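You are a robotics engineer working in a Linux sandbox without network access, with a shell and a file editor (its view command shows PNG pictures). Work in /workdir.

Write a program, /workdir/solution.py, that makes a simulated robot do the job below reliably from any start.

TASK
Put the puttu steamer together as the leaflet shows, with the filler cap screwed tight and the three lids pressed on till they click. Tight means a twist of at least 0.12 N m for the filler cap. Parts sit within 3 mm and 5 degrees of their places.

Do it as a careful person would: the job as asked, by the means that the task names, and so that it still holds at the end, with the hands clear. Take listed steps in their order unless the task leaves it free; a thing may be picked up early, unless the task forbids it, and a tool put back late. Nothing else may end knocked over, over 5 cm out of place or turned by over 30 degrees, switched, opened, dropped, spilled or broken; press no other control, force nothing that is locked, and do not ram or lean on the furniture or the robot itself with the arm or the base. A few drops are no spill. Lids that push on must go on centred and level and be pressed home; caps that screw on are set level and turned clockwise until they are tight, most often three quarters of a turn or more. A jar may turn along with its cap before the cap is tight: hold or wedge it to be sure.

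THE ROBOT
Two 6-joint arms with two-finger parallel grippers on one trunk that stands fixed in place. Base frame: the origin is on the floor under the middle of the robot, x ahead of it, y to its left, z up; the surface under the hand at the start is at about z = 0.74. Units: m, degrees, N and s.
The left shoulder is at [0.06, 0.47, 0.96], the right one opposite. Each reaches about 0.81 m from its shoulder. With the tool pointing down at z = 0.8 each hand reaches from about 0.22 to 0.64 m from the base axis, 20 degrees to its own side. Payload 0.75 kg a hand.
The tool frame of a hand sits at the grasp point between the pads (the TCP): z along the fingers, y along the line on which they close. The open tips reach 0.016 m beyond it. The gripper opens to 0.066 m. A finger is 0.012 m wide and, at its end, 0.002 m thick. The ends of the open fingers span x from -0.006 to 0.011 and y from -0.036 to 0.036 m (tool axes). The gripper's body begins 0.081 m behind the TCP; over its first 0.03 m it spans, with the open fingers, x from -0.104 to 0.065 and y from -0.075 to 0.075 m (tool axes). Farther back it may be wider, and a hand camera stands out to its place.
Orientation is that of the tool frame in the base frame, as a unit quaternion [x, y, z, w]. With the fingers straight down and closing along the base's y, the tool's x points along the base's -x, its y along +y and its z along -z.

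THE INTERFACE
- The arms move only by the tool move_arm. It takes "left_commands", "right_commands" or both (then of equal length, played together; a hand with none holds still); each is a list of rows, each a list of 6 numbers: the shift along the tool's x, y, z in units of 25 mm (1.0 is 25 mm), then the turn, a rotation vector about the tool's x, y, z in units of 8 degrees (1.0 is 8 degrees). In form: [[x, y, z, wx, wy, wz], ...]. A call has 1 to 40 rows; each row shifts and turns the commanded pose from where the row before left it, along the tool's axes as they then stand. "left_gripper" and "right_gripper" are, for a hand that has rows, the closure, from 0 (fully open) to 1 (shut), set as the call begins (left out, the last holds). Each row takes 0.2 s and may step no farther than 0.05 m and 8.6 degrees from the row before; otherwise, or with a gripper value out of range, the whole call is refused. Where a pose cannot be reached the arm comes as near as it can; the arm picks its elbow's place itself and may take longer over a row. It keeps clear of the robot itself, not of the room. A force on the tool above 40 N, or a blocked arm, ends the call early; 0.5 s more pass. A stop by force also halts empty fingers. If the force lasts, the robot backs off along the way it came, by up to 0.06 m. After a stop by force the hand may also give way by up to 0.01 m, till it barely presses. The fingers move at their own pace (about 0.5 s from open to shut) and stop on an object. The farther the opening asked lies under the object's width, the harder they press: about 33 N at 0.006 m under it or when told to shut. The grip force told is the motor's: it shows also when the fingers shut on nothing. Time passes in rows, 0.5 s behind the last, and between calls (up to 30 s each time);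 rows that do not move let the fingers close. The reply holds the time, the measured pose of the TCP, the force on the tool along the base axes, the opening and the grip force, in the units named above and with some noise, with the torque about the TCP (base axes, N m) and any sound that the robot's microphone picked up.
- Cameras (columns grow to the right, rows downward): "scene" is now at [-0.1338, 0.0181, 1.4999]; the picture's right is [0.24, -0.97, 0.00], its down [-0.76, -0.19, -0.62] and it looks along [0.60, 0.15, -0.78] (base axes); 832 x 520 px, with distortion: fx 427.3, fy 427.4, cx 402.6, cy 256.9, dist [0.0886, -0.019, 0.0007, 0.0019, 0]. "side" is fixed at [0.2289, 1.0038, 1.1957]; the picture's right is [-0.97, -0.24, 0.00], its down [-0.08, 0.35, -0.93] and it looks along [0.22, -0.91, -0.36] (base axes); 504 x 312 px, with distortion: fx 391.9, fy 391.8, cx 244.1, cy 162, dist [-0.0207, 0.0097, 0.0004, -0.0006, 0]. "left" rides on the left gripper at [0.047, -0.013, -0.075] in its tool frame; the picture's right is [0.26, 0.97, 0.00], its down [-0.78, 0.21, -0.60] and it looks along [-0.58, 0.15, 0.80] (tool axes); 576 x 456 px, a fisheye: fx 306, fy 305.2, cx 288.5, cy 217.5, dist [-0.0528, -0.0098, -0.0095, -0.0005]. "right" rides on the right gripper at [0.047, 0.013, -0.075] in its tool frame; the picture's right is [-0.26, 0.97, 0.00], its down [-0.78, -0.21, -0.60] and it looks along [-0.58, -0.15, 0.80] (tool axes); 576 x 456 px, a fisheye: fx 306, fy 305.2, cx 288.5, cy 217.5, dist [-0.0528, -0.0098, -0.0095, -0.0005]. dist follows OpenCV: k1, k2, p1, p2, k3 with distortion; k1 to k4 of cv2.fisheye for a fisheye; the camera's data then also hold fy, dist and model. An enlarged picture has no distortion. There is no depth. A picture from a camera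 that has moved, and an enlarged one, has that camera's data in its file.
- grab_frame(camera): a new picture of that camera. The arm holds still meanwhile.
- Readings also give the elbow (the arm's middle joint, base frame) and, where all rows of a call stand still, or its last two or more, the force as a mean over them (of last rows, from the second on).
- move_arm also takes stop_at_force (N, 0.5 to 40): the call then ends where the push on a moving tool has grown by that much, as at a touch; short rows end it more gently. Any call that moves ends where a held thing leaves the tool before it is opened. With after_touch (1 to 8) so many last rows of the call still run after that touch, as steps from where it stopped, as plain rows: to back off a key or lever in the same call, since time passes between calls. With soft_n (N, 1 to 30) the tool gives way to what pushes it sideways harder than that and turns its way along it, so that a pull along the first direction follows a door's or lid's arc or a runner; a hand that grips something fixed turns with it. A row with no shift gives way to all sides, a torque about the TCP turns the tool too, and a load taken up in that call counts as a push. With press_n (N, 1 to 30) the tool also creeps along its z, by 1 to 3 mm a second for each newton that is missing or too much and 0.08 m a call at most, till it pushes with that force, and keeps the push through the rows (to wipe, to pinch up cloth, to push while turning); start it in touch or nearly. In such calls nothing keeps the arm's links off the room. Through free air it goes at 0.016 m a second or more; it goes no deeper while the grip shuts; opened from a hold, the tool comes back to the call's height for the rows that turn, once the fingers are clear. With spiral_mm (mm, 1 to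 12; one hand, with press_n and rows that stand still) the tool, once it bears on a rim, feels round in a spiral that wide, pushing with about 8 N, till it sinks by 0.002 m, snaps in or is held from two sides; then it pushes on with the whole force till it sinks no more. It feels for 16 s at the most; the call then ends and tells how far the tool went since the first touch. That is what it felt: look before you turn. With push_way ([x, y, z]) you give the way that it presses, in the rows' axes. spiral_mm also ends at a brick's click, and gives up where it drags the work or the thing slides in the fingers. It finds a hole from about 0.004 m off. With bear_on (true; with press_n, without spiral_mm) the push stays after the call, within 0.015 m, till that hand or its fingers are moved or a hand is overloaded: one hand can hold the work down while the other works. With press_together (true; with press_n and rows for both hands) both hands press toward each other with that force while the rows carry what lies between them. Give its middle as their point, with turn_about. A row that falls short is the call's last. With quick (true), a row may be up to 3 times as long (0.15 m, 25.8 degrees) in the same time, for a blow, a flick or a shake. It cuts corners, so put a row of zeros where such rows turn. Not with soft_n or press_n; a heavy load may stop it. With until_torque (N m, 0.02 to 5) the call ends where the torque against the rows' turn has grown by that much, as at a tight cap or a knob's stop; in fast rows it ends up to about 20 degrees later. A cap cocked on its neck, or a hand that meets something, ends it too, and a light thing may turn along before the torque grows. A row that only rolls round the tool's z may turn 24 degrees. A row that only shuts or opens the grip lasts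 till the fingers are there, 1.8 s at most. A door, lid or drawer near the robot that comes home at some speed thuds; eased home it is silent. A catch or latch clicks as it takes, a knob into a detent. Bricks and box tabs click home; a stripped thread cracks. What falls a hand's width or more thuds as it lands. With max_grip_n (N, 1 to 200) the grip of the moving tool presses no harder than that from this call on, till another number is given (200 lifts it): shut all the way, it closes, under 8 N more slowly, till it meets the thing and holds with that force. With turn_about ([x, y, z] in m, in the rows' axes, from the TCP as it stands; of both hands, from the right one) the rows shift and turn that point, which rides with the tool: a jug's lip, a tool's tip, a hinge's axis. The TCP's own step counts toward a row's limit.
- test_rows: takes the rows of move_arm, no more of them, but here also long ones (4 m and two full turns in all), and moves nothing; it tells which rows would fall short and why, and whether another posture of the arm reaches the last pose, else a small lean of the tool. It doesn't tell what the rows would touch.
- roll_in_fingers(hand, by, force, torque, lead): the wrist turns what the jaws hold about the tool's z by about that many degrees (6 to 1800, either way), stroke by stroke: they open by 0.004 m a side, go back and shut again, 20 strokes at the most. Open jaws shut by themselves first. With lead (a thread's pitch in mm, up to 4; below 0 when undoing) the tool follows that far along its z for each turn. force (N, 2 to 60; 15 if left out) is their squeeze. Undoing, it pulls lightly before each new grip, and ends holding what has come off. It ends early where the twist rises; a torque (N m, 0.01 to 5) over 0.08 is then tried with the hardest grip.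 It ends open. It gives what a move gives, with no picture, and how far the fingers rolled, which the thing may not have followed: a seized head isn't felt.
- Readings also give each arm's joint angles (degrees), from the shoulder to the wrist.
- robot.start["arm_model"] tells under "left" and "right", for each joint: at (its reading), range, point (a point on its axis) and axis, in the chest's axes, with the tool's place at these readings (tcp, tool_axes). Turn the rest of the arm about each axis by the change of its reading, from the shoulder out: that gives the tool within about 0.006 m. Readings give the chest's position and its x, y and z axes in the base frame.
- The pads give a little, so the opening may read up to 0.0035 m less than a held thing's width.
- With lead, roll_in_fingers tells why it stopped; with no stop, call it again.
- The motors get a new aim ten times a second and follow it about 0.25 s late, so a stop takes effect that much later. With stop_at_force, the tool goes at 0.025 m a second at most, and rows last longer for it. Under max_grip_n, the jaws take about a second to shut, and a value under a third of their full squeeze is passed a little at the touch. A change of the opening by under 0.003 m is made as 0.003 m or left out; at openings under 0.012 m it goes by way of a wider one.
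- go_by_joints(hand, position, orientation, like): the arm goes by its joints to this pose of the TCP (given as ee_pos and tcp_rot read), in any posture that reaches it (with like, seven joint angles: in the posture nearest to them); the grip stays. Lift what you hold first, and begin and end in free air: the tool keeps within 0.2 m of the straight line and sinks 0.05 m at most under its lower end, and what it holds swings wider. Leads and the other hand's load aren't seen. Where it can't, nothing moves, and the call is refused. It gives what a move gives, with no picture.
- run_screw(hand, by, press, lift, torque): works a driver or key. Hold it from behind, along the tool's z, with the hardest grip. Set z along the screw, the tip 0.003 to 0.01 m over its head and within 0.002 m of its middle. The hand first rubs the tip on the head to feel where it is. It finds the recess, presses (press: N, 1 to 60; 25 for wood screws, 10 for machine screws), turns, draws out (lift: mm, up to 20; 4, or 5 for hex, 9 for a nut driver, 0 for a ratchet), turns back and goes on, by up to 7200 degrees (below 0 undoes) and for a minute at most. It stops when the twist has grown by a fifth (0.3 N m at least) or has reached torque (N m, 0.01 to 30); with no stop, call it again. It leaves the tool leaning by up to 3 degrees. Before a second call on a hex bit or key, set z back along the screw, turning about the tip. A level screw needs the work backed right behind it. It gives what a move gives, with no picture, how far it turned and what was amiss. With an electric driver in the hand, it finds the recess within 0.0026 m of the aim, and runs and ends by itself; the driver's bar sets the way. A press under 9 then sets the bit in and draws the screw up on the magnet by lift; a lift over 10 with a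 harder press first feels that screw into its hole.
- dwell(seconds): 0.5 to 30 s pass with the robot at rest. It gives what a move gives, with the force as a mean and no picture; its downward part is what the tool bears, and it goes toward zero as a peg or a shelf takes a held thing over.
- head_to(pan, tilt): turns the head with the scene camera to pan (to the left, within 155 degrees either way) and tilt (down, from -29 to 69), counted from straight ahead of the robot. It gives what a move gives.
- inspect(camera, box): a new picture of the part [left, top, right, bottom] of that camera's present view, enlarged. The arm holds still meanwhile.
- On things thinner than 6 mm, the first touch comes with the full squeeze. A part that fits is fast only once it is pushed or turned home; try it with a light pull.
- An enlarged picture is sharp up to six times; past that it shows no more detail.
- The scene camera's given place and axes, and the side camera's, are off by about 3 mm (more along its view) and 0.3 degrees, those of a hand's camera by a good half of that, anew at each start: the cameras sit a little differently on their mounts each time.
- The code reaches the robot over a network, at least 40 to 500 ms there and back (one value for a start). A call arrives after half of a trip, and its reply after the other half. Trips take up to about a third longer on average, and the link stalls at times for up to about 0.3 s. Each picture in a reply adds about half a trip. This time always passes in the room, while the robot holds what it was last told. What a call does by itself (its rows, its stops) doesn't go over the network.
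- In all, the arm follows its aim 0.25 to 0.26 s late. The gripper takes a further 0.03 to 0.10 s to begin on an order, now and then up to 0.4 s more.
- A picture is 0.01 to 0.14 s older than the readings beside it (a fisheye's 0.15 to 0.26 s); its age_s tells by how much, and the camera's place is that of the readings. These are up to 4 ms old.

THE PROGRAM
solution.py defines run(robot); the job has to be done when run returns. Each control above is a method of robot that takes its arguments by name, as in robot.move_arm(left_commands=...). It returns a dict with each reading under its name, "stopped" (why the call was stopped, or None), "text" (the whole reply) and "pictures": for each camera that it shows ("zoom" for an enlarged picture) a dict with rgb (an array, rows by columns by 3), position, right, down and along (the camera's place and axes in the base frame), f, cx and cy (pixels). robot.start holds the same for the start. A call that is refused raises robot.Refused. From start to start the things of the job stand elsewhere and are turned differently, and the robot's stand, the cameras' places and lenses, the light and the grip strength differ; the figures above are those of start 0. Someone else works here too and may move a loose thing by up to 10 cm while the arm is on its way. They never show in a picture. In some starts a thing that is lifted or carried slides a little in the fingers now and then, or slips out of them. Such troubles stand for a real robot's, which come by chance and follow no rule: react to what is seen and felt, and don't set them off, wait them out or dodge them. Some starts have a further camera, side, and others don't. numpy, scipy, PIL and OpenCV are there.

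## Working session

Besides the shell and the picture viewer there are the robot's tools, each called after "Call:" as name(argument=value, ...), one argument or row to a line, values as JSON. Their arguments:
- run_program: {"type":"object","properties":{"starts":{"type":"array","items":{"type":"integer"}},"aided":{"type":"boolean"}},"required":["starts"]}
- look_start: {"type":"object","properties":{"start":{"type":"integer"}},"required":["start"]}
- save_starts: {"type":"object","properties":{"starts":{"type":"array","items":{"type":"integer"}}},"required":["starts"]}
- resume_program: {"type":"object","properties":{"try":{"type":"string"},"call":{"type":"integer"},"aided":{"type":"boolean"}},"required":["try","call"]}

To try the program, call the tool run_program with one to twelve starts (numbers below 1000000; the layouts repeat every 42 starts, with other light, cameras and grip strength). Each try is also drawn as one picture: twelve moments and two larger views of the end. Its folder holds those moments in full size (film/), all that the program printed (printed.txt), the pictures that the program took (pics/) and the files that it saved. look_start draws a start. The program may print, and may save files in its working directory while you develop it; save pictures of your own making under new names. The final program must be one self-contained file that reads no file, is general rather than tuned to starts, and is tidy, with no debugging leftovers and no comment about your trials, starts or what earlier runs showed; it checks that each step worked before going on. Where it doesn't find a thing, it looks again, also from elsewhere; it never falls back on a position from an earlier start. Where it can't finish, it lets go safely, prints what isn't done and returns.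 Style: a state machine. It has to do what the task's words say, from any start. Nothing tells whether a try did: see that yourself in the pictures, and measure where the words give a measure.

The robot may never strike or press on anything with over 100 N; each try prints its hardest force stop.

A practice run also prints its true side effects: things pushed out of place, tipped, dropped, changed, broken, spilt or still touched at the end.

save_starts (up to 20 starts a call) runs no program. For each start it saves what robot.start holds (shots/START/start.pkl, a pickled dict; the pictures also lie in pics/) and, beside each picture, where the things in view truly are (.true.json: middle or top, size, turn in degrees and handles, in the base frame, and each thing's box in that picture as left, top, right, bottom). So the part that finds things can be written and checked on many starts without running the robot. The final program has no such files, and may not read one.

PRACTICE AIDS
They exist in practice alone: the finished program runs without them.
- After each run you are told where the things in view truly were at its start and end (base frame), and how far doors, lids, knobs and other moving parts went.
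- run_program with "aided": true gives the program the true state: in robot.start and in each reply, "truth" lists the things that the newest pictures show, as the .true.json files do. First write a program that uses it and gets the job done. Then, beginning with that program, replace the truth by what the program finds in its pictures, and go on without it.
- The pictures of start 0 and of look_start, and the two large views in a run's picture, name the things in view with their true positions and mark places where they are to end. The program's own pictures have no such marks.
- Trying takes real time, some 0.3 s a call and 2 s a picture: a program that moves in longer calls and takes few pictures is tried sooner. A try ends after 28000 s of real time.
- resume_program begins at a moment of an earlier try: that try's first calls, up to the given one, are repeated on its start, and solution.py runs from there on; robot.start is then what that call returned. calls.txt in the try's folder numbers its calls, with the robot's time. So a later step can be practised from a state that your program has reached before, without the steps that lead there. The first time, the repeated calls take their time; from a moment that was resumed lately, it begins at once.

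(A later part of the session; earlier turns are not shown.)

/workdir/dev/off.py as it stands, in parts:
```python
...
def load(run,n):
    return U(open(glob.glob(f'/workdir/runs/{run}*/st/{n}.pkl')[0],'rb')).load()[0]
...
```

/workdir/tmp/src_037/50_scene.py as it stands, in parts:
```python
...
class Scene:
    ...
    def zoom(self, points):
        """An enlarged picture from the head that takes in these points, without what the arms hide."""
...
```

Call:
run_program(
  starts=[105,40,41,110,111,112,113,114,115,116,118,119],
)

```text
start 105: the program ran to its end; ended at 1172 s after 553 calls; force stops 0; side effects: pu lid is still touched; picture: runs/037_start105/film.png
truly, at the start (base frame, m): puttu pot middle [0.542, 0.128, 0.794], turned 90.0 degrees; nozzle plate middle [0.567, 0.346, 0.774], turned -75.0 degrees; sealing ring middle [0.394, 0.418, 0.755], turned 90.0 degrees; puttu tube middle [0.6, -0.046, 0.827], turned 102.0 degrees; coir sleeve middle [0.37, 0.046, 0.777], turned -83.0 degrees; stemmed sieve middle [0.599, 0.488, 0.814], turned 88.0 degrees; sealing ring middle [0.374, 0.286, 0.755], turned 72.0 degrees; puttu tube middle [0.663, -0.127, 0.827], turned -87.0 degrees; coir sleeve middle [0.507, -0.127, 0.777], turned 90.0 degrees; stemmed sieve middle [0.537, 0.503, 0.814], turned 90.0 degrees; sealing ring middle [0.371, 0.193, 0.755], turned 56.0 degrees; puttu tube middle [0.635, -0.26, 0.827], turned 150.0 degrees; coir sleeve middle [0.546, -0.229, 0.777], turned -1.0 degrees; stemmed sieve middle [0.412, 0.529, 0.814], turned 143.0 degrees; filler cap middle [0.387, 0.128, 0.759], turned 90.0 degrees; tube lid middle [0.402, -0.032, 0.765], turned 90.0 degrees
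truly, at the end (base frame, m): puttu pot middle [0.517, 0.147, 0.794], turned 84.0 degrees; nozzle plate middle [0.518, 0.148, 0.852], turned -78.0 degrees; sealing ring middle [0.568, 0.158, 0.843], turned -19.0 degrees; puttu tube middle [0.568, 0.159, 0.922], turned 131.0 degrees; coir sleeve middle [0.567, 0.159, 0.917], turned -59.0 degrees; stemmed sieve middle [0.486, 0.186, 0.922], turned 61.0 degrees; sealing ring middle [0.502, 0.098, 0.843], turned 58.0 degrees; puttu tube middle [0.504, 0.098, 0.922], turned -55.0 degrees; coir sleeve middle [0.505, 0.098, 0.917], turned 76.0 degrees; stemmed sieve middle [0.504, 0.098, 0.922], turned 153.0 degrees; sealing ring middle [0.483, 0.186, 0.843], turned 77.0 degrees; puttu tube middle [0.485, 0.186, 0.922], turned -166.0 degrees; coir sleeve middle [0.486, 0.185, 0.917], turned -120.0 degrees; stemmed sieve middle [0.569, 0.157, 0.922], turned -14.0 degrees; filler cap middle [0.518, 0.148, 0.873], turned 34.0 degrees; tube lid middle [0.567, 0.159, 1.003], turned 112.0 degrees
grasp: the left arm was stopped: stopped in row 3 (left hand): the held thing left the tool; the commanded pose is now the measured one
release: row 1 steps farther than a row can; nothing moved
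release: row 1 steps farther than a row can; nothing moved
release: row 1 steps farther than a row can; nothing moved
release: row 1 steps farther than a row can; nothing moved
release: row 1 steps farther than a row can; nothing moved
release: row 1 steps farther than a row can; nothing moved
release: row 1 steps farther than a row can; nothing moved
release: row 1 steps farther than a row can; nothing moved
release: row 1 steps farther than a row can; nothing moved
release: row 1 steps farther than a row can; nothing moved
release: row 1 steps farther than a row can; nothing moved
release: row 1 steps farther than a row can; nothing moved
release: row 1 steps farther than a row can; nothing moved
Not done: lid 2, lid 3

start 40: the program ran to its end; ended at 1214 s after 507 calls; force stops 0; side effects: none; picture: runs/037_start40/film.png
truly, at the start (base frame, m): puttu pot middle [0.492, 0.178, 0.794], turned 90.0 degrees; nozzle plate middle [0.517, 0.396, 0.774], turned -75.0 degrees; sealing ring middle [0.32, 0.565, 0.755], turned -157.0 degrees; puttu tube middle [0.567, 0.018, 0.827], turned 90.0 degrees; coir sleeve middle [0.457, 0.018, 0.777], turned 90.0 degrees; stemmed sieve middle [0.363, 0.458, 0.814], turned 36.0 degrees; sealing ring middle [0.344, 0.378, 0.755], turned 90.0 degrees; puttu tube middle [0.613, -0.061, 0.827], turned -109.0 degrees; coir sleeve middle [0.51, -0.074, 0.777], turned 107.0 degrees; stemmed sieve middle [0.482, 0.579, 0.814], turned 130.0 degrees; sealing ring middle [0.327, 0.296, 0.755], turned -33.0 degrees; puttu tube middle [0.601, -0.192, 0.827], turned -74.0 degrees; coir sleeve middle [0.486, -0.185, 0.777], turned -142.0 degrees; stemmed sieve middle [0.407, 0.553, 0.814], turned 90.0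 degrees; filler cap middle [0.304, 0.215, 0.759], turned 147.0 degrees; tube lid middle [0.314, 0.072, 0.765], turned 172.0 degrees
truly, at the end (base frame, m): puttu pot middle [0.489, 0.176, 0.794], turned 88.0 degrees; nozzle plate middle [0.488, 0.175, 0.852], turned -76.0 degrees; sealing ring middle [0.537, 0.187, 0.843], turned 148.0 degrees; puttu tube middle [0.537, 0.187, 0.922], turned 104.0 degrees; coir sleeve middle [0.537, 0.188, 0.917], turned 93.0 degrees; stemmed sieve middle [0.537, 0.188, 0.922], turned 139.0 degrees; sealing ring middle [0.474, 0.125, 0.843], turned 116.0 degrees; puttu tube middle [0.474, 0.125, 0.922], turned -66.0 degrees; coir sleeve middle [0.475, 0.125, 0.917], turned -179.0 degrees; stemmed sieve middle [0.452, 0.212, 0.922], turned 154.0 degrees; sealing ring middle [0.452, 0.212, 0.843], turned -52.0 degrees; puttu tube middle [0.452, 0.213, 0.922], turned -20.0 degrees; coir sleeve middle [0.453, 0.213, 0.917], turned -66.0 degrees; stemmed sieve middle [0.473, 0.125, 0.922], turned -76.0 degrees; filler cap middle [0.488, 0.175, 0.873], turned -105.0 degrees; tube lid middle [0.537, 0.187, 1.003], turned 95.0 degrees
The steamer is put together.

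start 41: the program ran to its end; ended at 1142 s after 545 calls; force stops 0; side effects: none; picture: runs/037_start41/film.png
truly, at the start (base frame, m): puttu pot middle [0.433, 0.167, 0.794], turned 90.0 degrees; nozzle plate middle [0.46, 0.385, 0.774], turned -75.0 degrees; sealing ring middle [0.287, 0.458, 0.755], turned 90.0 degrees; puttu tube middle [0.507, 0.006, 0.827], turned 90.0 degrees; coir sleeve middle [0.397, 0.007, 0.777], turned 90.0 degrees; stemmed sieve middle [0.522, 0.555, 0.814], turned -45.0 degrees; sealing ring middle [0.287, 0.368, 0.755], turned 90.0 degrees; puttu tube middle [0.507, -0.089, 0.827], turned 90.0 degrees; coir sleeve middle [0.397, -0.088, 0.777], turned 90.0 degrees; stemmed sieve middle [0.411, 0.566, 0.814], turned -108.0 degrees; sealing ring middle [0.286, 0.278, 0.755], turned 90.0 degrees; puttu tube middle [0.5, -0.208, 0.827], turned 163.0 degrees; coir sleeve middle [0.403, -0.23, 0.777], turned 89.0 degrees; stemmed sieve middle [0.284, 0.547, 0.814], turned 149.0 degrees; filler cap middle [0.267, 0.144, 0.759], turned 33.0 degrees; tube lid middle [0.279, 0.074, 0.765], turned -177.0 degrees
truly, at the end (base frame, m): puttu pot middle [0.43, 0.169, 0.794], turned 92.0 degrees; nozzle plate middle [0.429, 0.168, 0.852], turned -73.0 degrees; sealing ring middle [0.479, 0.183, 0.843], turned 74.0 degrees; puttu tube middle [0.479, 0.183, 0.922], turned 97.0 degrees; coir sleeve middle [0.48, 0.183, 0.917], turned -29.0 degrees; stemmed sieve middle [0.391, 0.203, 0.922], turned -148.0 degrees; sealing ring middle [0.392, 0.203, 0.843], turned 69.0 degrees; puttu tube middle [0.418, 0.117, 0.922], turned 97.0 degrees; coir sleeve middle [0.417, 0.118, 0.917], turned 166.0 degrees; stemmed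 sieve middle [0.417, 0.117, 0.922], turned 99.0 degrees; sealing ring middle [0.418, 0.117, 0.843], turned 91.0 degrees; puttu tube middle [0.391, 0.203, 0.922], turned -101.0 degrees; coir sleeve middle [0.392, 0.203, 0.917], turned 137.0 degrees; stemmed sieve middle [0.479, 0.183, 0.922], turned 5.0 degrees; filler cap middle [0.429, 0.168, 0.873], turned -101.0 degrees; tube lid middle [0.479, 0.183, 1.003], turned 130.0 degrees
check: the ring doesn't sit in its place
approach: the ring is not where it was
check: the ring doesn't sit in its place
hook: the lid doesn't go on
The steamer is put together.

start 110: the program ran to its end; ended at 1140 s after 534 calls; force stops 1, the hardest at 57 N; side effects: none; picture: runs/037_start110/film.png
truly, at the start (base frame, m): puttu pot middle [0.495, 0.174, 0.794], turned 90.0 degrees; nozzle plate middle [0.497, 0.413, 0.774], turned 8.0 degrees; sealing ring middle [0.323, 0.57, 0.755], turned -178.0 degrees; puttu tube middle [0.57, 0.014, 0.827], turned 90.0 degrees; coir sleeve middle [0.46, 0.014, 0.777], turned 90.0 degrees; stemmed sieve middle [0.598, 0.575, 0.814], turned -32.0 degrees; sealing ring middle [0.35, 0.389, 0.755], turned -161.0 degrees; puttu tube middle [0.568, -0.063, 0.827], turned -100.0 degrees; coir sleeve middle [0.43, -0.099, 0.777], turned -99.0 degrees; stemmed sieve middle [0.491, 0.549, 0.814], turned 90.0 degrees; sealing ring middle [0.347, 0.285, 0.755], turned 90.0 degrees; puttu tube middle [0.575, -0.223, 0.827], turned -19.0 degrees; coir sleeve middle [0.481, -0.208, 0.777], turned 73.0 degrees; stemmed sieve middle [0.411, 0.549, 0.814], turned 90.0 degrees; filler cap middle [0.344, 0.217, 0.759], turned 111.0 degrees; tube lid middle [0.322, 0.042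, 0.765], turned -162.0 degrees
truly, at the end (base frame, m): puttu pot middle [0.491, 0.172, 0.794], turned 90.0 degrees; nozzle plate middle [0.49, 0.17, 0.852], turned -57.0 degrees; sealing ring middle [0.492, 0.119, 0.843], turned 107.0 degrees; puttu tube middle [0.492, 0.119, 0.922], turned 94.0 degrees; coir sleeve middle [0.492, 0.12, 0.917], turned 104.0 degrees; stemmed sieve middle [0.444, 0.195, 0.922], turned -69.0 degrees; sealing ring middle [0.534, 0.199, 0.843], turned -178.0 degrees; puttu tube middle [0.534, 0.198, 0.922], turned -78.0 degrees; coir sleeve middle [0.534, 0.197, 0.917], turned -127.0 degrees; stemmed sieve middle [0.533, 0.198, 0.922], turned -77.0 degrees; sealing ring middle [0.443, 0.194, 0.843], turned 70.0 degrees; puttu tube middle [0.444, 0.195, 0.922], turned 34.0 degrees; coir sleeve middle [0.445, 0.195, 0.917], turned 137.0 degrees; stemmed sieve middle [0.493, 0.119, 0.922], turned -83.0 degrees; filler cap middle [0.49, 0.17, 0.873], turned -156.0 degrees; tube lid middle [0.492, 0.119, 1.003], turned 112.0 degrees
approach: the left arm was stopped: stopped in row 17 (left hand): the force on the tool passed its limit at 57 N (the readings are from after the stop); the commanded pose is now the measured one
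The steamer is put together.

start 111: the program ran to its end; ended at 1423 s after 622 calls; force stops 0; side effects: none; picture: runs/037_start111/film.png
truly, at the start (base frame, m): puttu pot middle [0.492, 0.078, 0.794], turned 90.0 degrees; nozzle plate middle [0.517, 0.296, 0.774], turned -75.0 degrees; sealing ring middle [0.318, 0.451, 0.755], turned -17.0 degrees; puttu tube middle [0.567, -0.082, 0.827], turned 90.0 degrees; coir sleeve middle [0.474, -0.075, 0.777], turned -28.0 degrees; stemmed sieve middle [0.567, 0.453, 0.814], turned 90.0 degrees; sealing ring middle [0.344, 0.278, 0.755], turned 90.0 degrees; puttu tube middle [0.578, -0.171, 0.827], turned -18.0 degrees; coir sleeve middle [0.48, -0.234, 0.777], turned -120.0 degrees; stemmed sieve middle [0.472, 0.468, 0.814], turned 168.0 degrees; sealing ring middle [0.344, 0.188, 0.755], turned 90.0 degrees; puttu tube middle [0.591, -0.327, 0.827], turned -171.0 degrees; coir sleeve middle [0.508, -0.331, 0.777], turned 73.0 degrees; stemmed sieve middle [0.404, 0.485, 0.814], turned 170.0 degrees; filler cap middle [0.335, 0.012, 0.759], turned -161.0 degrees; tube lid middle [0.352, -0.082, 0.765], turned 90.0 degrees
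truly, at the end (base frame, m): puttu pot middle [0.477, 0.094, 0.794], turned 92.0 degrees; nozzle plate middle [0.476, 0.094, 0.852], turned -85.0 degrees; sealing ring middle [0.528, 0.099, 0.843], turned -96.0 degrees; puttu tube middle [0.527, 0.099, 0.922], turned 136.0 degrees; coir sleeve middle [0.528, 0.1, 0.917], turned -22.0 degrees; stemmed sieve middle [0.446, 0.136, 0.922], turned 56.0 degrees; sealing ring middle [0.453, 0.047, 0.843], turned 166.0 degrees; puttu tube middle [0.454, 0.047, 0.922], turned 27.0 degrees; coir sleeve middle [0.454, 0.046, 0.917], turned -55.0 degrees; stemmed sieve middle [0.454, 0.047, 0.922], turned -2.0 degrees; sealing ring middle [0.445, 0.137, 0.843], turned 103.0 degrees; puttu tube middle [0.446, 0.137, 0.922], turned -143.0 degrees; coir sleeve middle [0.446, 0.137, 0.917], turned 126.0 degrees; stemmed sieve middle [0.527, 0.099, 0.922], turned -4.0 degrees; filler cap middle [0.476, 0.094, 0.873], turned -112.0 degrees; tube lid middle [0.527, 0.099, 1.003], turned 115.0 degrees
approach: the sleeve is not where it was
The steamer is put together.

start 112: the program ran to its end; ended at 1024 s after 494 calls; force stops 0; side effects: none; picture: runs/037_start112/film.png
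truly, at the start (base frame, m): puttu pot middle [0.442, 0.228, 0.794], turned 90.0 degrees; nozzle plate middle [0.467, 0.446, 0.774], turned -75.0 degrees; sealing ring middle [0.294, 0.518, 0.755], turned 90.0 degrees; puttu tube middle [0.517, 0.068, 0.827], turned 90.0 degrees; coir sleeve middle [0.411, 0.058, 0.777], turned 95.0 degrees; stemmed sieve middle [0.512, 0.631, 0.814], turned -65.0 degrees; sealing ring middle [0.29, 0.413, 0.755], turned 87.0 degrees; puttu tube middle [0.555, -0.005, 0.827], turned -173.0 degrees; coir sleeve middle [0.422, -0.078, 0.777], turned 166.0 degrees; stemmed sieve middle [0.437, 0.603, 0.814], turned 90.0 degrees; sealing ring middle [0.295, 0.299, 0.755], turned -4.0 degrees; puttu tube middle [0.55, -0.146, 0.827], turned 97.0 degrees; coir sleeve middle [0.389, -0.171, 0.777], turned 41.0 degrees; stemmed sieve middle [0.321, 0.62, 0.814], turned -99.0 degrees; filler cap middle [0.28, 0.202, 0.759], turned -64.0 degrees; tube lid middle [0.283, 0.127, 0.765], turned 135.0 degrees
truly, at the end (base frame, m): puttu pot middle [0.442, 0.23, 0.794], turned 86.0 degrees; nozzle plate middle [0.444, 0.229, 0.852], turned -78.0 degrees; sealing ring middle [0.427, 0.18, 0.843], turned 74.0 degrees; puttu tube middle [0.494, 0.241, 0.922], turned 101.0 degrees; coir sleeve middle [0.495, 0.24, 0.917], turned -84.0 degrees; stemmed sieve middle [0.408, 0.268, 0.922], turned -93.0 degrees; sealing ring middle [0.495, 0.241, 0.843], turned 60.0 degrees; puttu tube middle [0.428, 0.18, 0.922], turned -172.0 degrees; coir sleeve middle [0.428, 0.179, 0.917], turned -105.0 degrees; stemmed sieve middle [0.427, 0.179, 0.922], turned 112.0 degrees; sealing ring middle [0.409, 0.268, 0.843], turned -4.0 degrees; puttu tube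 middle [0.41, 0.267, 0.922], turned 148.0 degrees; coir sleeve middle [0.41, 0.267, 0.917], turned 13.0 degrees; stemmed sieve middle [0.493, 0.24, 0.922], turned -88.0 degrees; filler cap middle [0.444, 0.229, 0.873], turned 1.0 degrees; tube lid middle [0.494, 0.241, 1.003], turned -85.0 degrees
grasp: the left arm was stopped: stopped in row 8 (left hand): the held thing left the tool; the commanded pose is now the measured one
The steamer is put together.

start 113: the program ran to its end; ended at 1073 s after 531 calls; force stops 0; side effects: none; picture: runs/037_start113/film.png
truly, at the start (base frame, m): puttu pot middle [0.493, 0.19, 0.794], turned 92.0 degrees; nozzle plate middle [0.511, 0.409, 0.774], turned -73.0 degrees; sealing ring middle [0.331, 0.373, 0.755], turned 77.0 degrees; puttu tube middle [0.605, 0.008, 0.827], turned 116.0 degrees; coir sleeve middle [0.463, 0.029, 0.777], turned 92.0 degrees; stemmed sieve middle [0.389, 0.567, 0.814], turned -55.0 degrees; sealing ring middle [0.35, 0.176, 0.755], turned 105.0 degrees; puttu tube middle [0.622, -0.078, 0.827], turned 109.0 degrees; coir sleeve middle [0.466, -0.066, 0.777], turned 92.0 degrees; stemmed sieve middle [0.476, 0.564, 0.814], turned 92.0 degrees; sealing ring middle [0.335, 0.285, 0.755], turned -53.0 degrees; puttu tube middle [0.547, -0.212, 0.827], turned -91.0 degrees; coir sleeve middle [0.46, -0.201, 0.777], turned -76.0 degrees; stemmed sieve middle [0.315, 0.573, 0.814], turned -32.0 degrees; filler cap middle [0.301, -0.04, 0.759], turned -53.0 degrees; tube lid middle [0.355, -0.133, 0.765], turned -165.0 degrees
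truly, at the end (base frame, m): puttu pot middle [0.495, 0.194, 0.794], turned 88.0 degrees; nozzle plate middle [0.496, 0.194, 0.852], turned -77.0 degrees; sealing ring middle [0.547, 0.205, 0.843], turned 80.0 degrees; puttu tube middle [0.547, 0.206, 0.922], turned 120.0 degrees; coir sleeve middle [0.548, 0.206, 0.917], turned 105.0 degrees; stemmed sieve middle [0.48, 0.145, 0.922], turned 1.0 degrees; sealing ring middle [0.462, 0.233, 0.843], turned 125.0 degrees; puttu tube middle [0.481, 0.145, 0.922], turned 151.0 degrees; coir sleeve middle [0.48, 0.145, 0.917], turned 164.0 degrees; stemmed sieve middle [0.46, 0.232, 0.922], turned 124.0 degrees; sealing ring middle [0.481, 0.145, 0.843], turned -54.0 degrees; puttu tube middle [0.461, 0.233, 0.922], turned -30.0 degrees; coir sleeve middle [0.461, 0.233, 0.917], turned -55.0 degrees; stemmed sieve middle [0.548, 0.206, 0.922], turned 152.0 degrees; filler cap middle [0.496, 0.194, 0.873], turned 59.0 degrees; tube lid middle [0.481, 0.145, 1.003], turned -143.0 degrees
The steamer is put together.

start 114: the program ran to its end; ended at 1171 s after 570 calls; force stops 0; side effects: none; picture: runs/037_start114/film.png
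truly, at the start (base frame, m): puttu pot middle [0.48, 0.116, 0.794], turned 90.0 degrees; nozzle plate middle [0.505, 0.334, 0.774], turned -75.0 degrees; sealing ring middle [0.3, 0.416, 0.755], turned -20.0 degrees; puttu tube middle [0.555, -0.044, 0.827], turned 90.0 degrees; coir sleeve middle [0.445, -0.044, 0.777], turned 90.0 degrees; stemmed sieve middle [0.555, 0.491, 0.814], turned 90.0 degrees; sealing ring middle [0.318, 0.302, 0.755], turned -98.0 degrees; puttu tube middle [0.555, -0.139, 0.827], turned 90.0 degrees; coir sleeve middle [0.415, -0.136, 0.777], turned -94.0 degrees; stemmed sieve middle [0.478, 0.524, 0.814], turned 44.0 degrees; sealing ring middle [0.332, 0.226, 0.755], turned 90.0 degrees; puttu tube middle [0.595, -0.262, 0.827], turned -35.0 degrees; coir sleeve middle [0.474, -0.238, 0.777], turned -54.0 degrees; stemmed sieve middle [0.38, 0.503, 0.814], turned 21.0 degrees; filler cap middle [0.35, 0.071, 0.759], turned 110.0 degrees; tube lid middle [0.337, 0.009, 0.765], turned 86.0 degrees
truly, at the end (base frame, m): puttu pot middle [0.479, 0.123, 0.794], turned 90.0 degrees; nozzle plate middle [0.477, 0.123, 0.852], turned -73.0 degrees; sealing ring middle [0.526, 0.138, 0.843], turned -119.0 degrees; puttu tube middle [0.527, 0.138, 0.922], turned 97.0 degrees; coir sleeve middle [0.527, 0.137, 0.917], turned 76.0 degrees; stemmed sieve middle [0.44, 0.158, 0.922], turned 48.0 degrees; sealing ring middle [0.466, 0.072, 0.843], turned 150.0 degrees; puttu tube middle [0.466, 0.073, 0.922], turned 129.0 degrees; coir sleeve middle [0.467, 0.072, 0.917], turned -27.0 degrees; stemmed sieve middle [0.466, 0.072, 0.922], turned -119.0 degrees; sealing ring middle [0.438, 0.157, 0.843], turned 61.0 degrees; puttu tube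 middle [0.439, 0.158, 0.922], turned 22.0 degrees; coir sleeve middle [0.439, 0.158, 0.917], turned -57.0 degrees; stemmed sieve middle [0.528, 0.137, 0.922], turned -143.0 degrees; filler cap middle [0.477, 0.123, 0.873], turned 7.0 degrees; tube lid middle [0.527, 0.138, 1.003], turned 113.0 degrees
approach: the plate is not where it was
The steamer is put together.

start 115: the program ran to its end; ended at 1044 s after 693 calls; force stops 0; side effects: none; picture: runs/037_start115/film.png
truly, at the start (base frame, m): puttu pot middle [0.488, 0.169, 0.794], turned 90.0 degrees; nozzle plate middle [0.514, 0.387, 0.774], turned -75.0 degrees; sealing ring middle [0.357, 0.473, 0.755], turned -162.0 degrees; puttu tube middle [0.562, 0.009, 0.827], turned 90.0 degrees; coir sleeve middle [0.442, 0.021, 0.777], turned 105.0 degrees; stemmed sieve middle [0.565, 0.544, 0.814], turned 90.0 degrees; sealing ring middle [0.341, 0.37, 0.755], turned 90.0 degrees; puttu tube middle [0.561, -0.071, 0.827], turned 16.0 degrees; coir sleeve middle [0.402, -0.075, 0.777], turned -151.0 degrees; stemmed sieve middle [0.449, 0.558, 0.814], turned 173.0 degrees; sealing ring middle [0.34, 0.28, 0.755], turned 90.0 degrees; puttu tube middle [0.561, -0.181, 0.827], turned 90.0 degrees; coir sleeve middle [0.473, -0.196, 0.777], turned -177.0 degrees; stemmed sieve middle [0.309, 0.575, 0.814], turned -174.0 degrees; filler cap middle [0.301, 0.21, 0.759], turned 26.0 degrees; tube lid middle [0.319, -0.042, 0.765], turned -88.0 degrees
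truly, at the end (base frame, m): puttu pot middle [0.484, 0.169, 0.794], turned 86.0 degrees; nozzle plate middle [0.482, 0.169, 0.852], turned -80.0 degrees; sealing ring middle [0.424, 0.175, 0.854], turned -126.0 degrees; puttu tube middle [0.562, 0.009, 0.827], turned 90.0 degrees; coir sleeve middle [0.442, 0.021, 0.777], turned 105.0 degrees; stemmed sieve middle [0.565, 0.544, 0.814], turned 90.0 degrees; sealing ring middle [0.534, 0.178, 0.843], turned 86.0 degrees; puttu tube middle [0.561, -0.071, 0.827], turned 16.0 degrees; coir sleeve middle [0.402, -0.075, 0.777], turned -151.0 degrees; stemmed sieve middle [0.449, 0.558, 0.814], turned 173.0 degrees; sealing ring middle [0.465, 0.12, 0.843], turned 108.0 degrees; puttu tube middle [0.561, -0.181, 0.827], turned 90.0 degrees; coir sleeve middle [0.473, -0.196, 0.777], turned -177.0 degrees; stemmed sieve middle [0.309, 0.575, 0.814], turned -174.0 degrees; filler cap middle [0.482, 0.169, 0.873], turned 131.0 degrees; tube lid middle [0.319, -0.042, 0.765], turned -88.0 degrees
carry: the left arm was stopped: stopped in row 15 (left hand): the held thing left the tool; the commanded pose is now the measured one
carry: the left arm was stopped: stopped in row 12 (left hand): the held thing left the tool; the commanded pose is now the measured one
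choose: no ring is to be seen
choose: no ring is to be seen
choose: no ring is to be seen
choose: no ring is to be seen
choose: no ring is to be seen
choose: no ring is to be seen
choose: no ring is to be seen
choose: no ring is to be seen
choose: no ring is to be seen
choose: no ring is to be seen
Not done: ring 3, tube 1, tube 2, tube 3, sleeve 1, sleeve 2, sleeve 3, sieve 1, sieve 2, sieve 3, lid 1, lid 2, lid 3

start 116: the program ran to its end; ended at 1441 s after 614 calls; force stops 0; side effects: none; picture: runs/037_start116/film.png
truly, at the start (base frame, m): puttu pot middle [0.49, 0.082, 0.794], turned 92.0 degrees; nozzle plate middle [0.509, 0.3, 0.774], turned -73.0 degrees; sealing ring middle [0.309, 0.415, 0.755], turned 35.0 degrees; puttu tube middle [0.592, -0.108, 0.827], turned -28.0 degrees; coir sleeve middle [0.489, -0.085, 0.777], turned 171.0 degrees; stemmed sieve middle [0.597, 0.448, 0.814], turned -98.0 degrees; sealing ring middle [0.329, 0.315, 0.755], turned -159.0 degrees; puttu tube middle [0.573, -0.193, 0.827], turned -6.0 degrees; coir sleeve middle [0.462, -0.174, 0.777], turned 92.0 degrees; stemmed sieve middle [0.475, 0.456, 0.814], turned 92.0 degrees; sealing ring middle [0.339, 0.187, 0.755], turned 92.0 degrees; puttu tube middle [0.604, -0.308, 0.827], turned 2.0 degrees; coir sleeve middle [0.488, -0.313, 0.777], turned 94.0 degrees; stemmed sieve middle [0.395, 0.454, 0.814], turned 92.0 degrees; filler cap middle [0.341, 0.106, 0.759], turned 69.0 degrees; tube lid middle [0.346, -0.045, 0.765], turned -173.0 degrees
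truly, at the end (base frame, m): puttu pot middle [0.482, 0.097, 0.794], turned 95.0 degrees; nozzle plate middle [0.482, 0.096, 0.852], turned -75.0 degrees; sealing ring middle [0.532, 0.11, 0.843], turned -70.0 degrees; puttu tube middle [0.533, 0.11, 0.922], turned 57.0 degrees; coir sleeve middle [0.533, 0.11, 0.917], turned 105.0 degrees; stemmed sieve middle [0.446, 0.133, 0.922], turned -132.0 degrees; sealing ring middle [0.469, 0.045, 0.843], turned 63.0 degrees; puttu tube middle [0.469, 0.046, 0.922], turned 58.0 degrees; coir sleeve middle [0.469, 0.046, 0.917], turned 125.0 degrees; stemmed sieve middle [0.469, 0.045, 0.922], turned 166.0 degrees; sealing ring middle [0.444, 0.132, 0.843], turned 57.0 degrees; puttu tube middle [0.445, 0.133, 0.922], turned -14.0 degrees; coir sleeve middle [0.445, 0.132, 0.917], turned 128.0 degrees; stemmed sieve middle [0.532, 0.11, 0.922], turned -175.0 degrees; filler cap middle [0.482, 0.096, 0.873], turned 40.0 degrees; tube lid middle [0.533, 0.11, 1.003], turned -148.0 degrees
The steamer is put together.

start 118: the program ran to its end; ended at 1093 s after 523 calls; force stops 0; side effects: none; picture: runs/037_start118/film.png
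truly, at the start (base frame, m): puttu pot middle [0.48, 0.175, 0.794], turned 89.0 degrees; nozzle plate middle [0.507, 0.393, 0.774], turned -76.0 degrees; sealing ring middle [0.335, 0.467, 0.755], turned 89.0 degrees; puttu tube middle [0.553, 0.014, 0.827], turned 89.0 degrees; coir sleeve middle [0.457, 0.033, 0.777], turned -2.0 degrees; stemmed sieve middle [0.578, 0.549, 0.814], turned -172.0 degrees; sealing ring middle [0.352, 0.381, 0.755], turned 70.0 degrees; puttu tube middle [0.641, -0.084, 0.815], turned 75.0 degrees; coir sleeve middle [0.442, -0.079, 0.777], turned 89.0 degrees; stemmed sieve middle [0.479, 0.55, 0.814], turned 89.0 degrees; sealing ring middle [0.303, 0.125, 0.755], turned -10.0 degrees; puttu tube middle [0.559, -0.229, 0.827], turned -9.0 degrees; coir sleeve middle [0.426, -0.22, 0.777], turned 89.0 degrees; stemmed sieve middle [0.336, 0.564, 0.814], turned -92.0 degrees; filler cap middle [0.516, -0.115, 0.759], turned -171.0 degrees; tube lid middle [0.355, 0.026, 0.765], turned -8.0 degrees
truly, at the end (base frame, m): puttu pot middle [0.47, 0.179, 0.794], turned 90.0 degrees; nozzle plate middle [0.469, 0.179, 0.852], turned -75.0 degrees; sealing ring middle [0.519, 0.193, 0.843], turned 70.0 degrees; puttu tube middle [0.519, 0.193, 0.922], turned 93.0 degrees; coir sleeve middle [0.455, 0.129, 0.917], turned 2.0 degrees; stemmed sieve middle [0.433, 0.218, 0.922], turned 143.0 degrees; sealing ring middle [0.455, 0.129, 0.843], turned 55.0 degrees; puttu tube middle [0.455, 0.13, 0.922], turned 19.0 degrees; coir sleeve middle [0.52, 0.192, 0.917], turned 43.0 degrees; stemmed sieve middle [0.454, 0.13, 0.922], turned 144.0 degrees; sealing ring middle [0.433, 0.217, 0.843], turned 72.0 degrees; puttu tube middle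 [0.433, 0.218, 0.922], turned -6.0 degrees; coir sleeve middle [0.432, 0.217, 0.917], turned 145.0 degrees; stemmed sieve middle [0.519, 0.192, 0.922], turned -17.0 degrees; filler cap middle [0.469, 0.179, 0.873], turned -17.0 degrees; tube lid middle [0.519, 0.193, 1.003], turned 27.0 degrees
The steamer is put together.

start 119: the program ran to its end; ended at 1199 s after 585 calls; force stops 0; side effects: none; picture: runs/037_start119/film.png
truly, at the start (base frame, m): puttu pot middle [0.486, 0.193, 0.794], turned 91.0 degrees; nozzle plate middle [0.509, 0.411, 0.774], turned -74.0 degrees; sealing ring middle [0.321, 0.557, 0.755], turned -162.0 degrees; puttu tube middle [0.577, 0.014, 0.827], turned 168.0 degrees; coir sleeve middle [0.485, 0.01, 0.777], turned -97.0 degrees; stemmed sieve middle [0.558, 0.569, 0.814], turned 91.0 degrees; sealing ring middle [0.357, 0.385, 0.755], turned -88.0 degrees; puttu tube middle [0.604, -0.084, 0.827], turned 88.0 degrees; coir sleeve middle [0.485, -0.079, 0.777], turned -89.0 degrees; stemmed sieve middle [0.478, 0.568, 0.814], turned 91.0 degrees; sealing ring middle [0.337, 0.302, 0.755], turned 91.0 degrees; puttu tube middle [0.534, -0.213, 0.827], turned 1.0 degrees; coir sleeve middle [0.454, -0.157, 0.777], turned 91.0 degrees; stemmed sieve middle [0.398, 0.567, 0.814], turned 91.0 degrees; filler cap middle [0.314, 0.136, 0.759], turned 7.0 degrees; tube lid middle [0.329, 0.04, 0.765], turned -24.0 degrees
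truly, at the end (base frame, m): puttu pot middle [0.48, 0.188, 0.794], turned 88.0 degrees; nozzle plate middle [0.478, 0.188, 0.852], turned -73.0 degrees; sealing ring middle [0.528, 0.203, 0.843], turned 143.0 degrees; puttu tube middle [0.527, 0.202, 0.922], turned -176.0 degrees; coir sleeve middle [0.527, 0.202, 0.917], turned -67.0 degrees; stemmed sieve middle [0.441, 0.224, 0.922], turned 58.0 degrees; sealing ring middle [0.466, 0.138, 0.843], turned -123.0 degrees; puttu tube middle [0.467, 0.138, 0.922], turned 126.0 degrees; coir sleeve middle [0.468, 0.138, 0.917], turned -21.0 degrees; stemmed sieve middle [0.468, 0.138, 0.922], turned -66.0 degrees; sealing ring middle [0.44, 0.224, 0.843], turned 38.0 degrees; puttu tube middle [0.441, 0.223, 0.922], turned 65.0 degrees; coir sleeve middle [0.442, 0.222, 0.917], turned 93.0 degrees; stemmed sieve middle [0.527, 0.203, 0.922], turned -73.0 degrees; filler cap middle [0.478, 0.188, 0.873], turned 87.0 degrees; tube lid middle [0.467, 0.138, 1.003], turned -77.0 degrees
approach: something has been moved
approach: something has been moved
carry: the right arm was stopped: stopped in row 6 (right hand): the held thing left the tool; the commanded pose is now the measured one
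approach: the lid is not where it was
The steamer is put together.
```

```bash
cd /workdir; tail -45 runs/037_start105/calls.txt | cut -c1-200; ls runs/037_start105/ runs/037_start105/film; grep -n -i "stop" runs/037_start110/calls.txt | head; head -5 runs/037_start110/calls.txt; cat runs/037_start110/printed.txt
```

```text
496 1078.5 s grab_frame
497 1078.8 s inspect
498 1082.7 s move_arm
499 1085.0 s move_arm
500 1087.6 s move_arm
501 1090.6 s move_arm
502 1094.0 s move_arm
503 1095.1 s move_arm
504 1098.9 s move_arm
505 1100.3 s move_arm
506 1100.5 s grab_frame
507 1100.9 s inspect
508 1105.5 s go_by_joints
509 1109.6 s move_arm
510 1109.9 s grab_frame
511 1113.3 s move_arm
512 1114.7 s move_arm
513 1117.2 s move_arm
514 1121.1 s move_arm
515 1124.0 s move_arm
516 1126.6 s move_arm
517 1126.9 s grab_frame
518 1127.3 s inspect
519 1133.9 s move_arm
520 1136.2 s move_arm
521 1138.6 s move_arm
522 1142.0 s move_arm
523 1144.0 s move_arm
524 1145.6 s move_arm
525 1147.2 s move_arm
526 1148.7 s move_arm
527 1150.3 s move_arm
528 1151.9 s move_arm
529 1153.5 s move_arm
530 1155.1 s move_arm
531 1156.7 s move_arm
532 1158.3 s move_arm
533 1159.9 s move_arm
534 1161.6 s move_arm
535 1163.2 s move_arm
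536 1164.8 s move_arm
537 1166.4 s move_arm
538 1168.0 s move_arm
539 1169.7 s move_arm
540 1171.3 s move_arm
runs/037_start105/:
calls.txt
film
film.png
pics
printed.txt
solution.py

runs/037_start105/film:
00_0s.png
01_31s.png
02_84s.png
03_136s.png
04_192s.png
05_272s.png
06_426s.png
07_590s.png
08_726s.png
09_849s.png
10_1050s.png
11_1172s.png
1 0.9 s go_by_joints
2 4.7 s move_arm
3 5.6 s go_by_joints
4 9.4 s move_arm
5 10.8 s head_to
approach: the left arm was stopped: stopped in row 17 (left hand): the force on the tool passed its limit at 57 N (the readings are from after the stop); the commanded pose is now the measured one
The steamer is put together.
```

View /workdir/runs/037_start115/film.png

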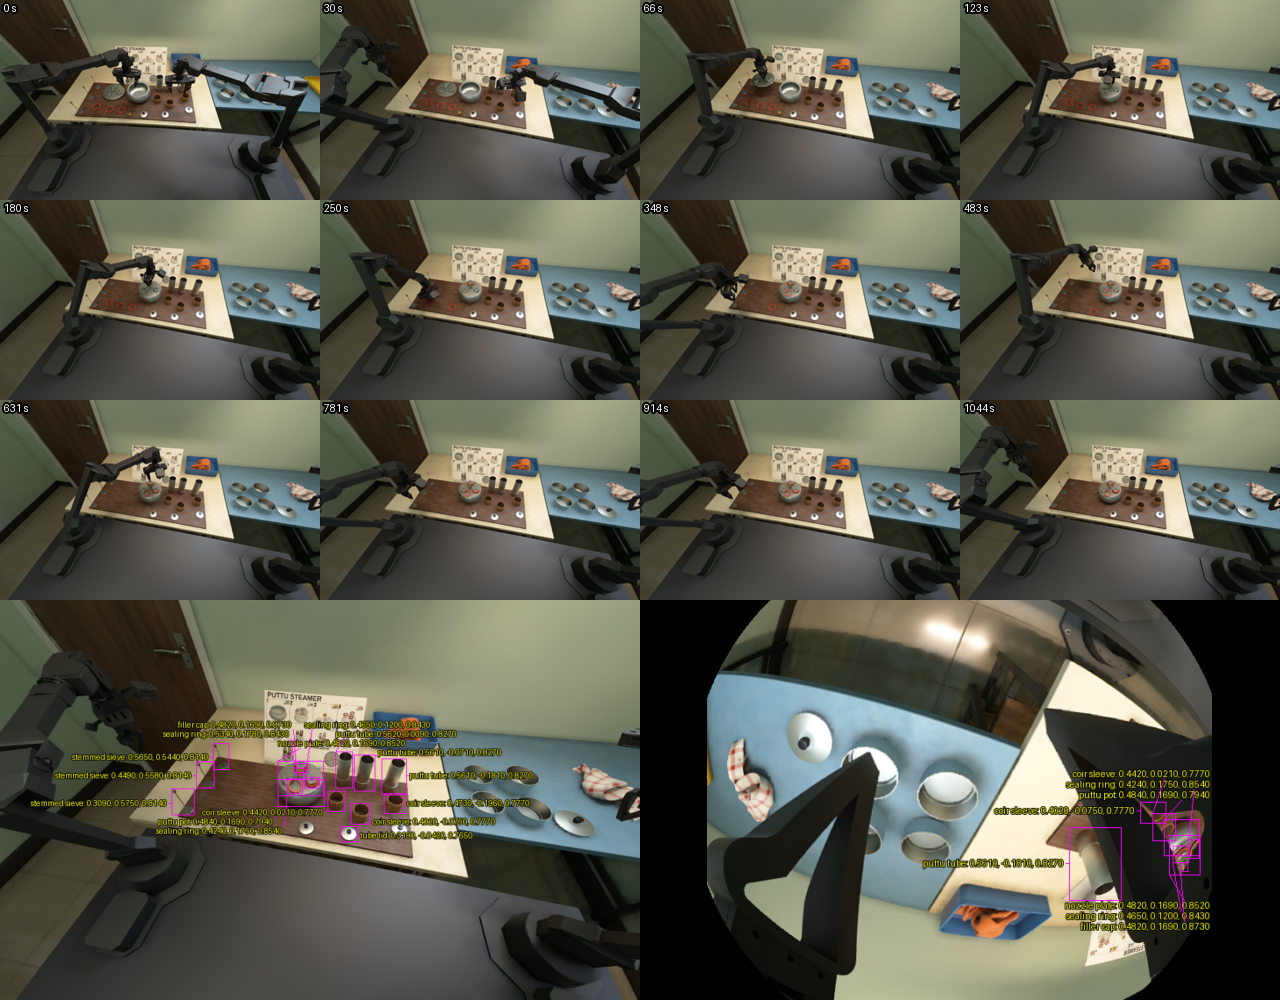

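```bash
cd /workdir; ls -t runs/037_start115/pics/*zoom.png | head -3; ls runs/037_start115/pics | grep png | tail -30 | tr '\n' ' '; python3 - <<'EOF'
import glob,cv2,os,json
fs=sorted(glob.glob('/workdir/runs/037_start115/pics/*zoom.png'),key=lambda f:int(os.path.basename(f).split('_')[0]))
for f in fs[-24:]:
    d=json.load(open(f[:-4]+'.json')); print(os.path.basename(f),round(d['f']),cv2.imread(f).shape)
EOF
cat dev/mont.py
```

```text
runs/037_start115/pics/010_zoom.png
runs/037_start115/pics/011_zoom.png
runs/037_start115/pics/012_zoom.png
721_zoom.png 722_zoom.png 723_zoom.png 724_zoom.png 725_zoom.png 726_zoom.png 727_zoom.png 728_zoom.png 729_zoom.png 730_zoom.png 731_zoom.png 732_zoom.png 733_zoom.png 734_zoom.png 735_zoom.png 736_zoom.png 737_zoom.png 738_zoom.png 739_zoom.png 740_zoom.png 741_zoom.png 742_zoom.png 743_zoom.png 744_zoom.png 745_zoom.png 746_zoom.png 747_zoom.png 748_zoom.png 749_zoom.png 750_zoom.png 727_zoom.png 1110 (518, 832, 3)
728_zoom.png 1194 (518, 832, 3)
729_zoom.png 1254 (518, 832, 3)
730_zoom.png 1829 (518, 832, 3)
731_zoom.png 825 (518, 832, 3)
732_zoom.png 922 (518, 832, 3)
733_zoom.png 974 (518, 832, 3)
734_zoom.png 1110 (518, 832, 3)
735_zoom.png 1194 (518, 832, 3)
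736_zoom.png 1254 (518, 832, 3)
737_zoom.png 1829 (518, 832, 3)
738_zoom.png 825 (518, 832, 3)
739_zoom.png 922 (518, 832, 3)
740_zoom.png 974 (518, 832, 3)
741_zoom.png 1110 (518, 832, 3)
742_zoom.png 1194 (518, 832, 3)
743_zoom.png 1254 (518, 832, 3)
744_zoom.png 1829 (518, 832, 3)
745_zoom.png 825 (518, 832, 3)
746_zoom.png 922 (518, 832, 3)
747_zoom.png 974 (518, 832, 3)
748_zoom.png 1110 (518, 832, 3)
749_zoom.png 1194 (518, 832, 3)
750_zoom.png 1254 (518, 832, 3)
import sys, cv2, numpy as np
def mont(files, cols, out, scale=1.0, labels=None):
    ims=[cv2.imread(f) if isinstance(f,str) else f for f in files]
    h=max(i.shape[0] for i in ims); w=max(i.shape[1] for i in ims)
    rows=(len(ims)+cols-1)//cols
    M=np.zeros((rows*h,cols*w,3),np.uint8)
    for k,i in enumerate(ims):
        r,c=divmod(k,cols); M[r*h:r*h+i.shape[0],c*w:c*w+i.shape[1]]=i
        if labels: cv2.putText(M,str(labels[k]),(c*w+5,r*h+22),0,0.7,(0,255,255),2)
    if scale!=1: M=cv2.resize(M,None,fx=scale,fy=scale,interpolation=cv2.INTER_AREA if scale<1 else cv2.INTER_CUBIC)
    cv2.imwrite(out,M)
if __name__=='__main__':
    fs=sys.argv[4:]
    mont(fs,int(sys.argv[2]),sys.argv[1],float(sys.argv[3]),[f.split('/')[-1][:-4] for f in fs])
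```

View /workdir/runs/037_start110/film.png

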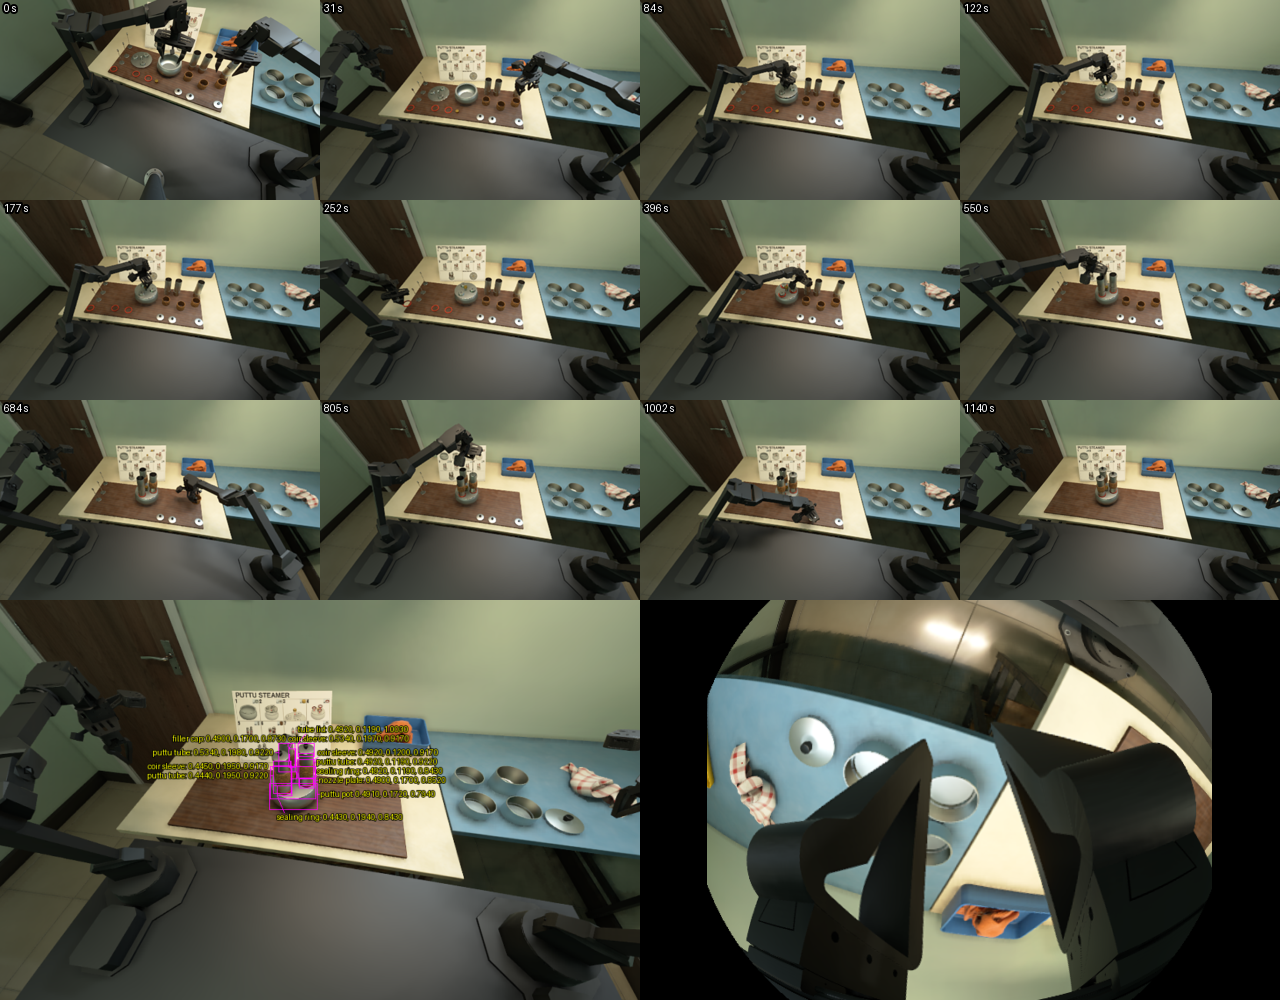

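```bash
cd /workdir; python3 - <<'EOF'
L=[l.split() for l in open('/workdir/runs/037_start110/calls.txt')]
s=''.join({'move_arm':'m','inspect':'i','grab_frame':'g','go_by_joints':'J'}.get(l[3],'?') for l in L)
import re
for m in re.finditer('i{5,}',s):
    k=m.start(); print(k+1,L[k]); print([' '.join(l) for l in L[max(0,k-12):k+1]])
EOF
python3 - <<'EOF'
import cv2
im=cv2.imread('/workdir/runs/037_start115/pics/744_zoom.png'); cv2.imwrite('/workdir/tmp/m.png',cv2.resize(im[60:460,200:640],None,fx=2,fy=2,interpolation=cv2.INTER_CUBIC))
EOF
```

```text
8 ['8', '12.6', 's', 'inspect']
['1 0.9 s go_by_joints', '2 4.7 s move_arm', '3 5.6 s go_by_joints', '4 9.4 s move_arm', '5 10.8 s head_to', '6 12.0 s dwell', '7 12.2 s grab_frame', '8 12.6 s inspect']
124 ['124', '231.1', 's', 'inspect']
['112 210.3 s move_arm', '113 211.2 s move_arm', '114 213.6 s move_arm', '115 215.4 s move_arm', '116 215.6 s grab_frame', '117 216.0 s inspect', '118 218.9 s go_by_joints', '119 223.7 s move_arm', '120 224.6 s move_arm', '121 227.4 s move_arm', '122 228.3 s go_by_joints', '123 230.9 s move_arm', '124 231.1 s inspect']
```

View /workdir/tmp/m.png

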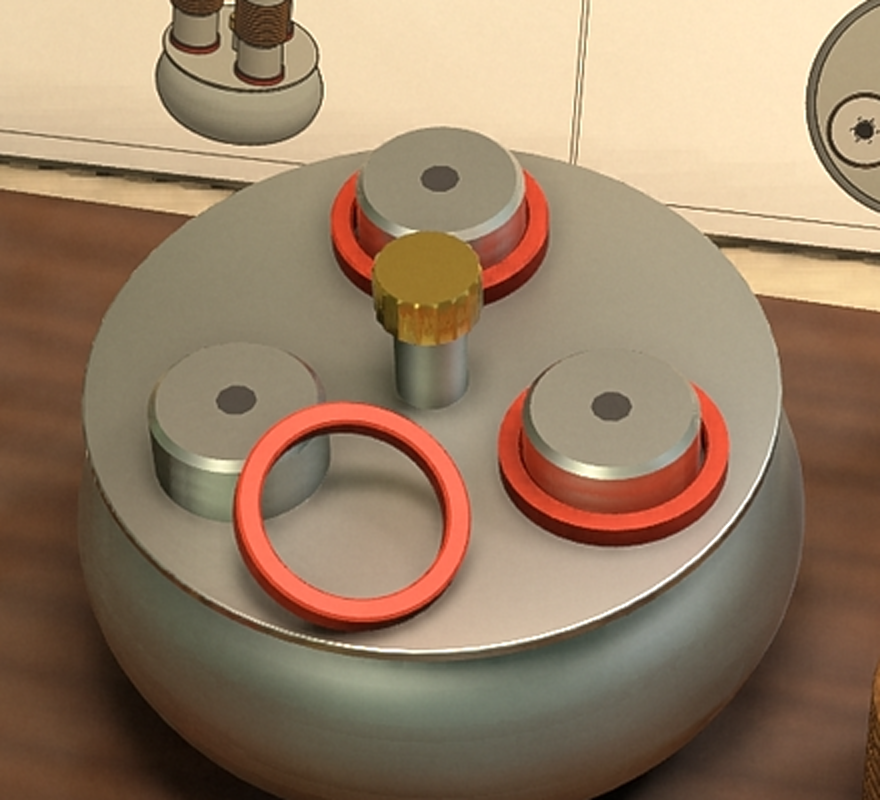

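```bash
cd /workdir; cat > solution.py <<'EOF'
def run(robot):
    print(robot.start["text"][:1500])
    for cam in ("scene","left","side"):
        try: robot.grab_frame(camera=cam)
        except robot.Refused as e: print(e)
    robot.inspect(camera="scene", box=[100,80,500,330])
EOF
```

```text
(no output)
```

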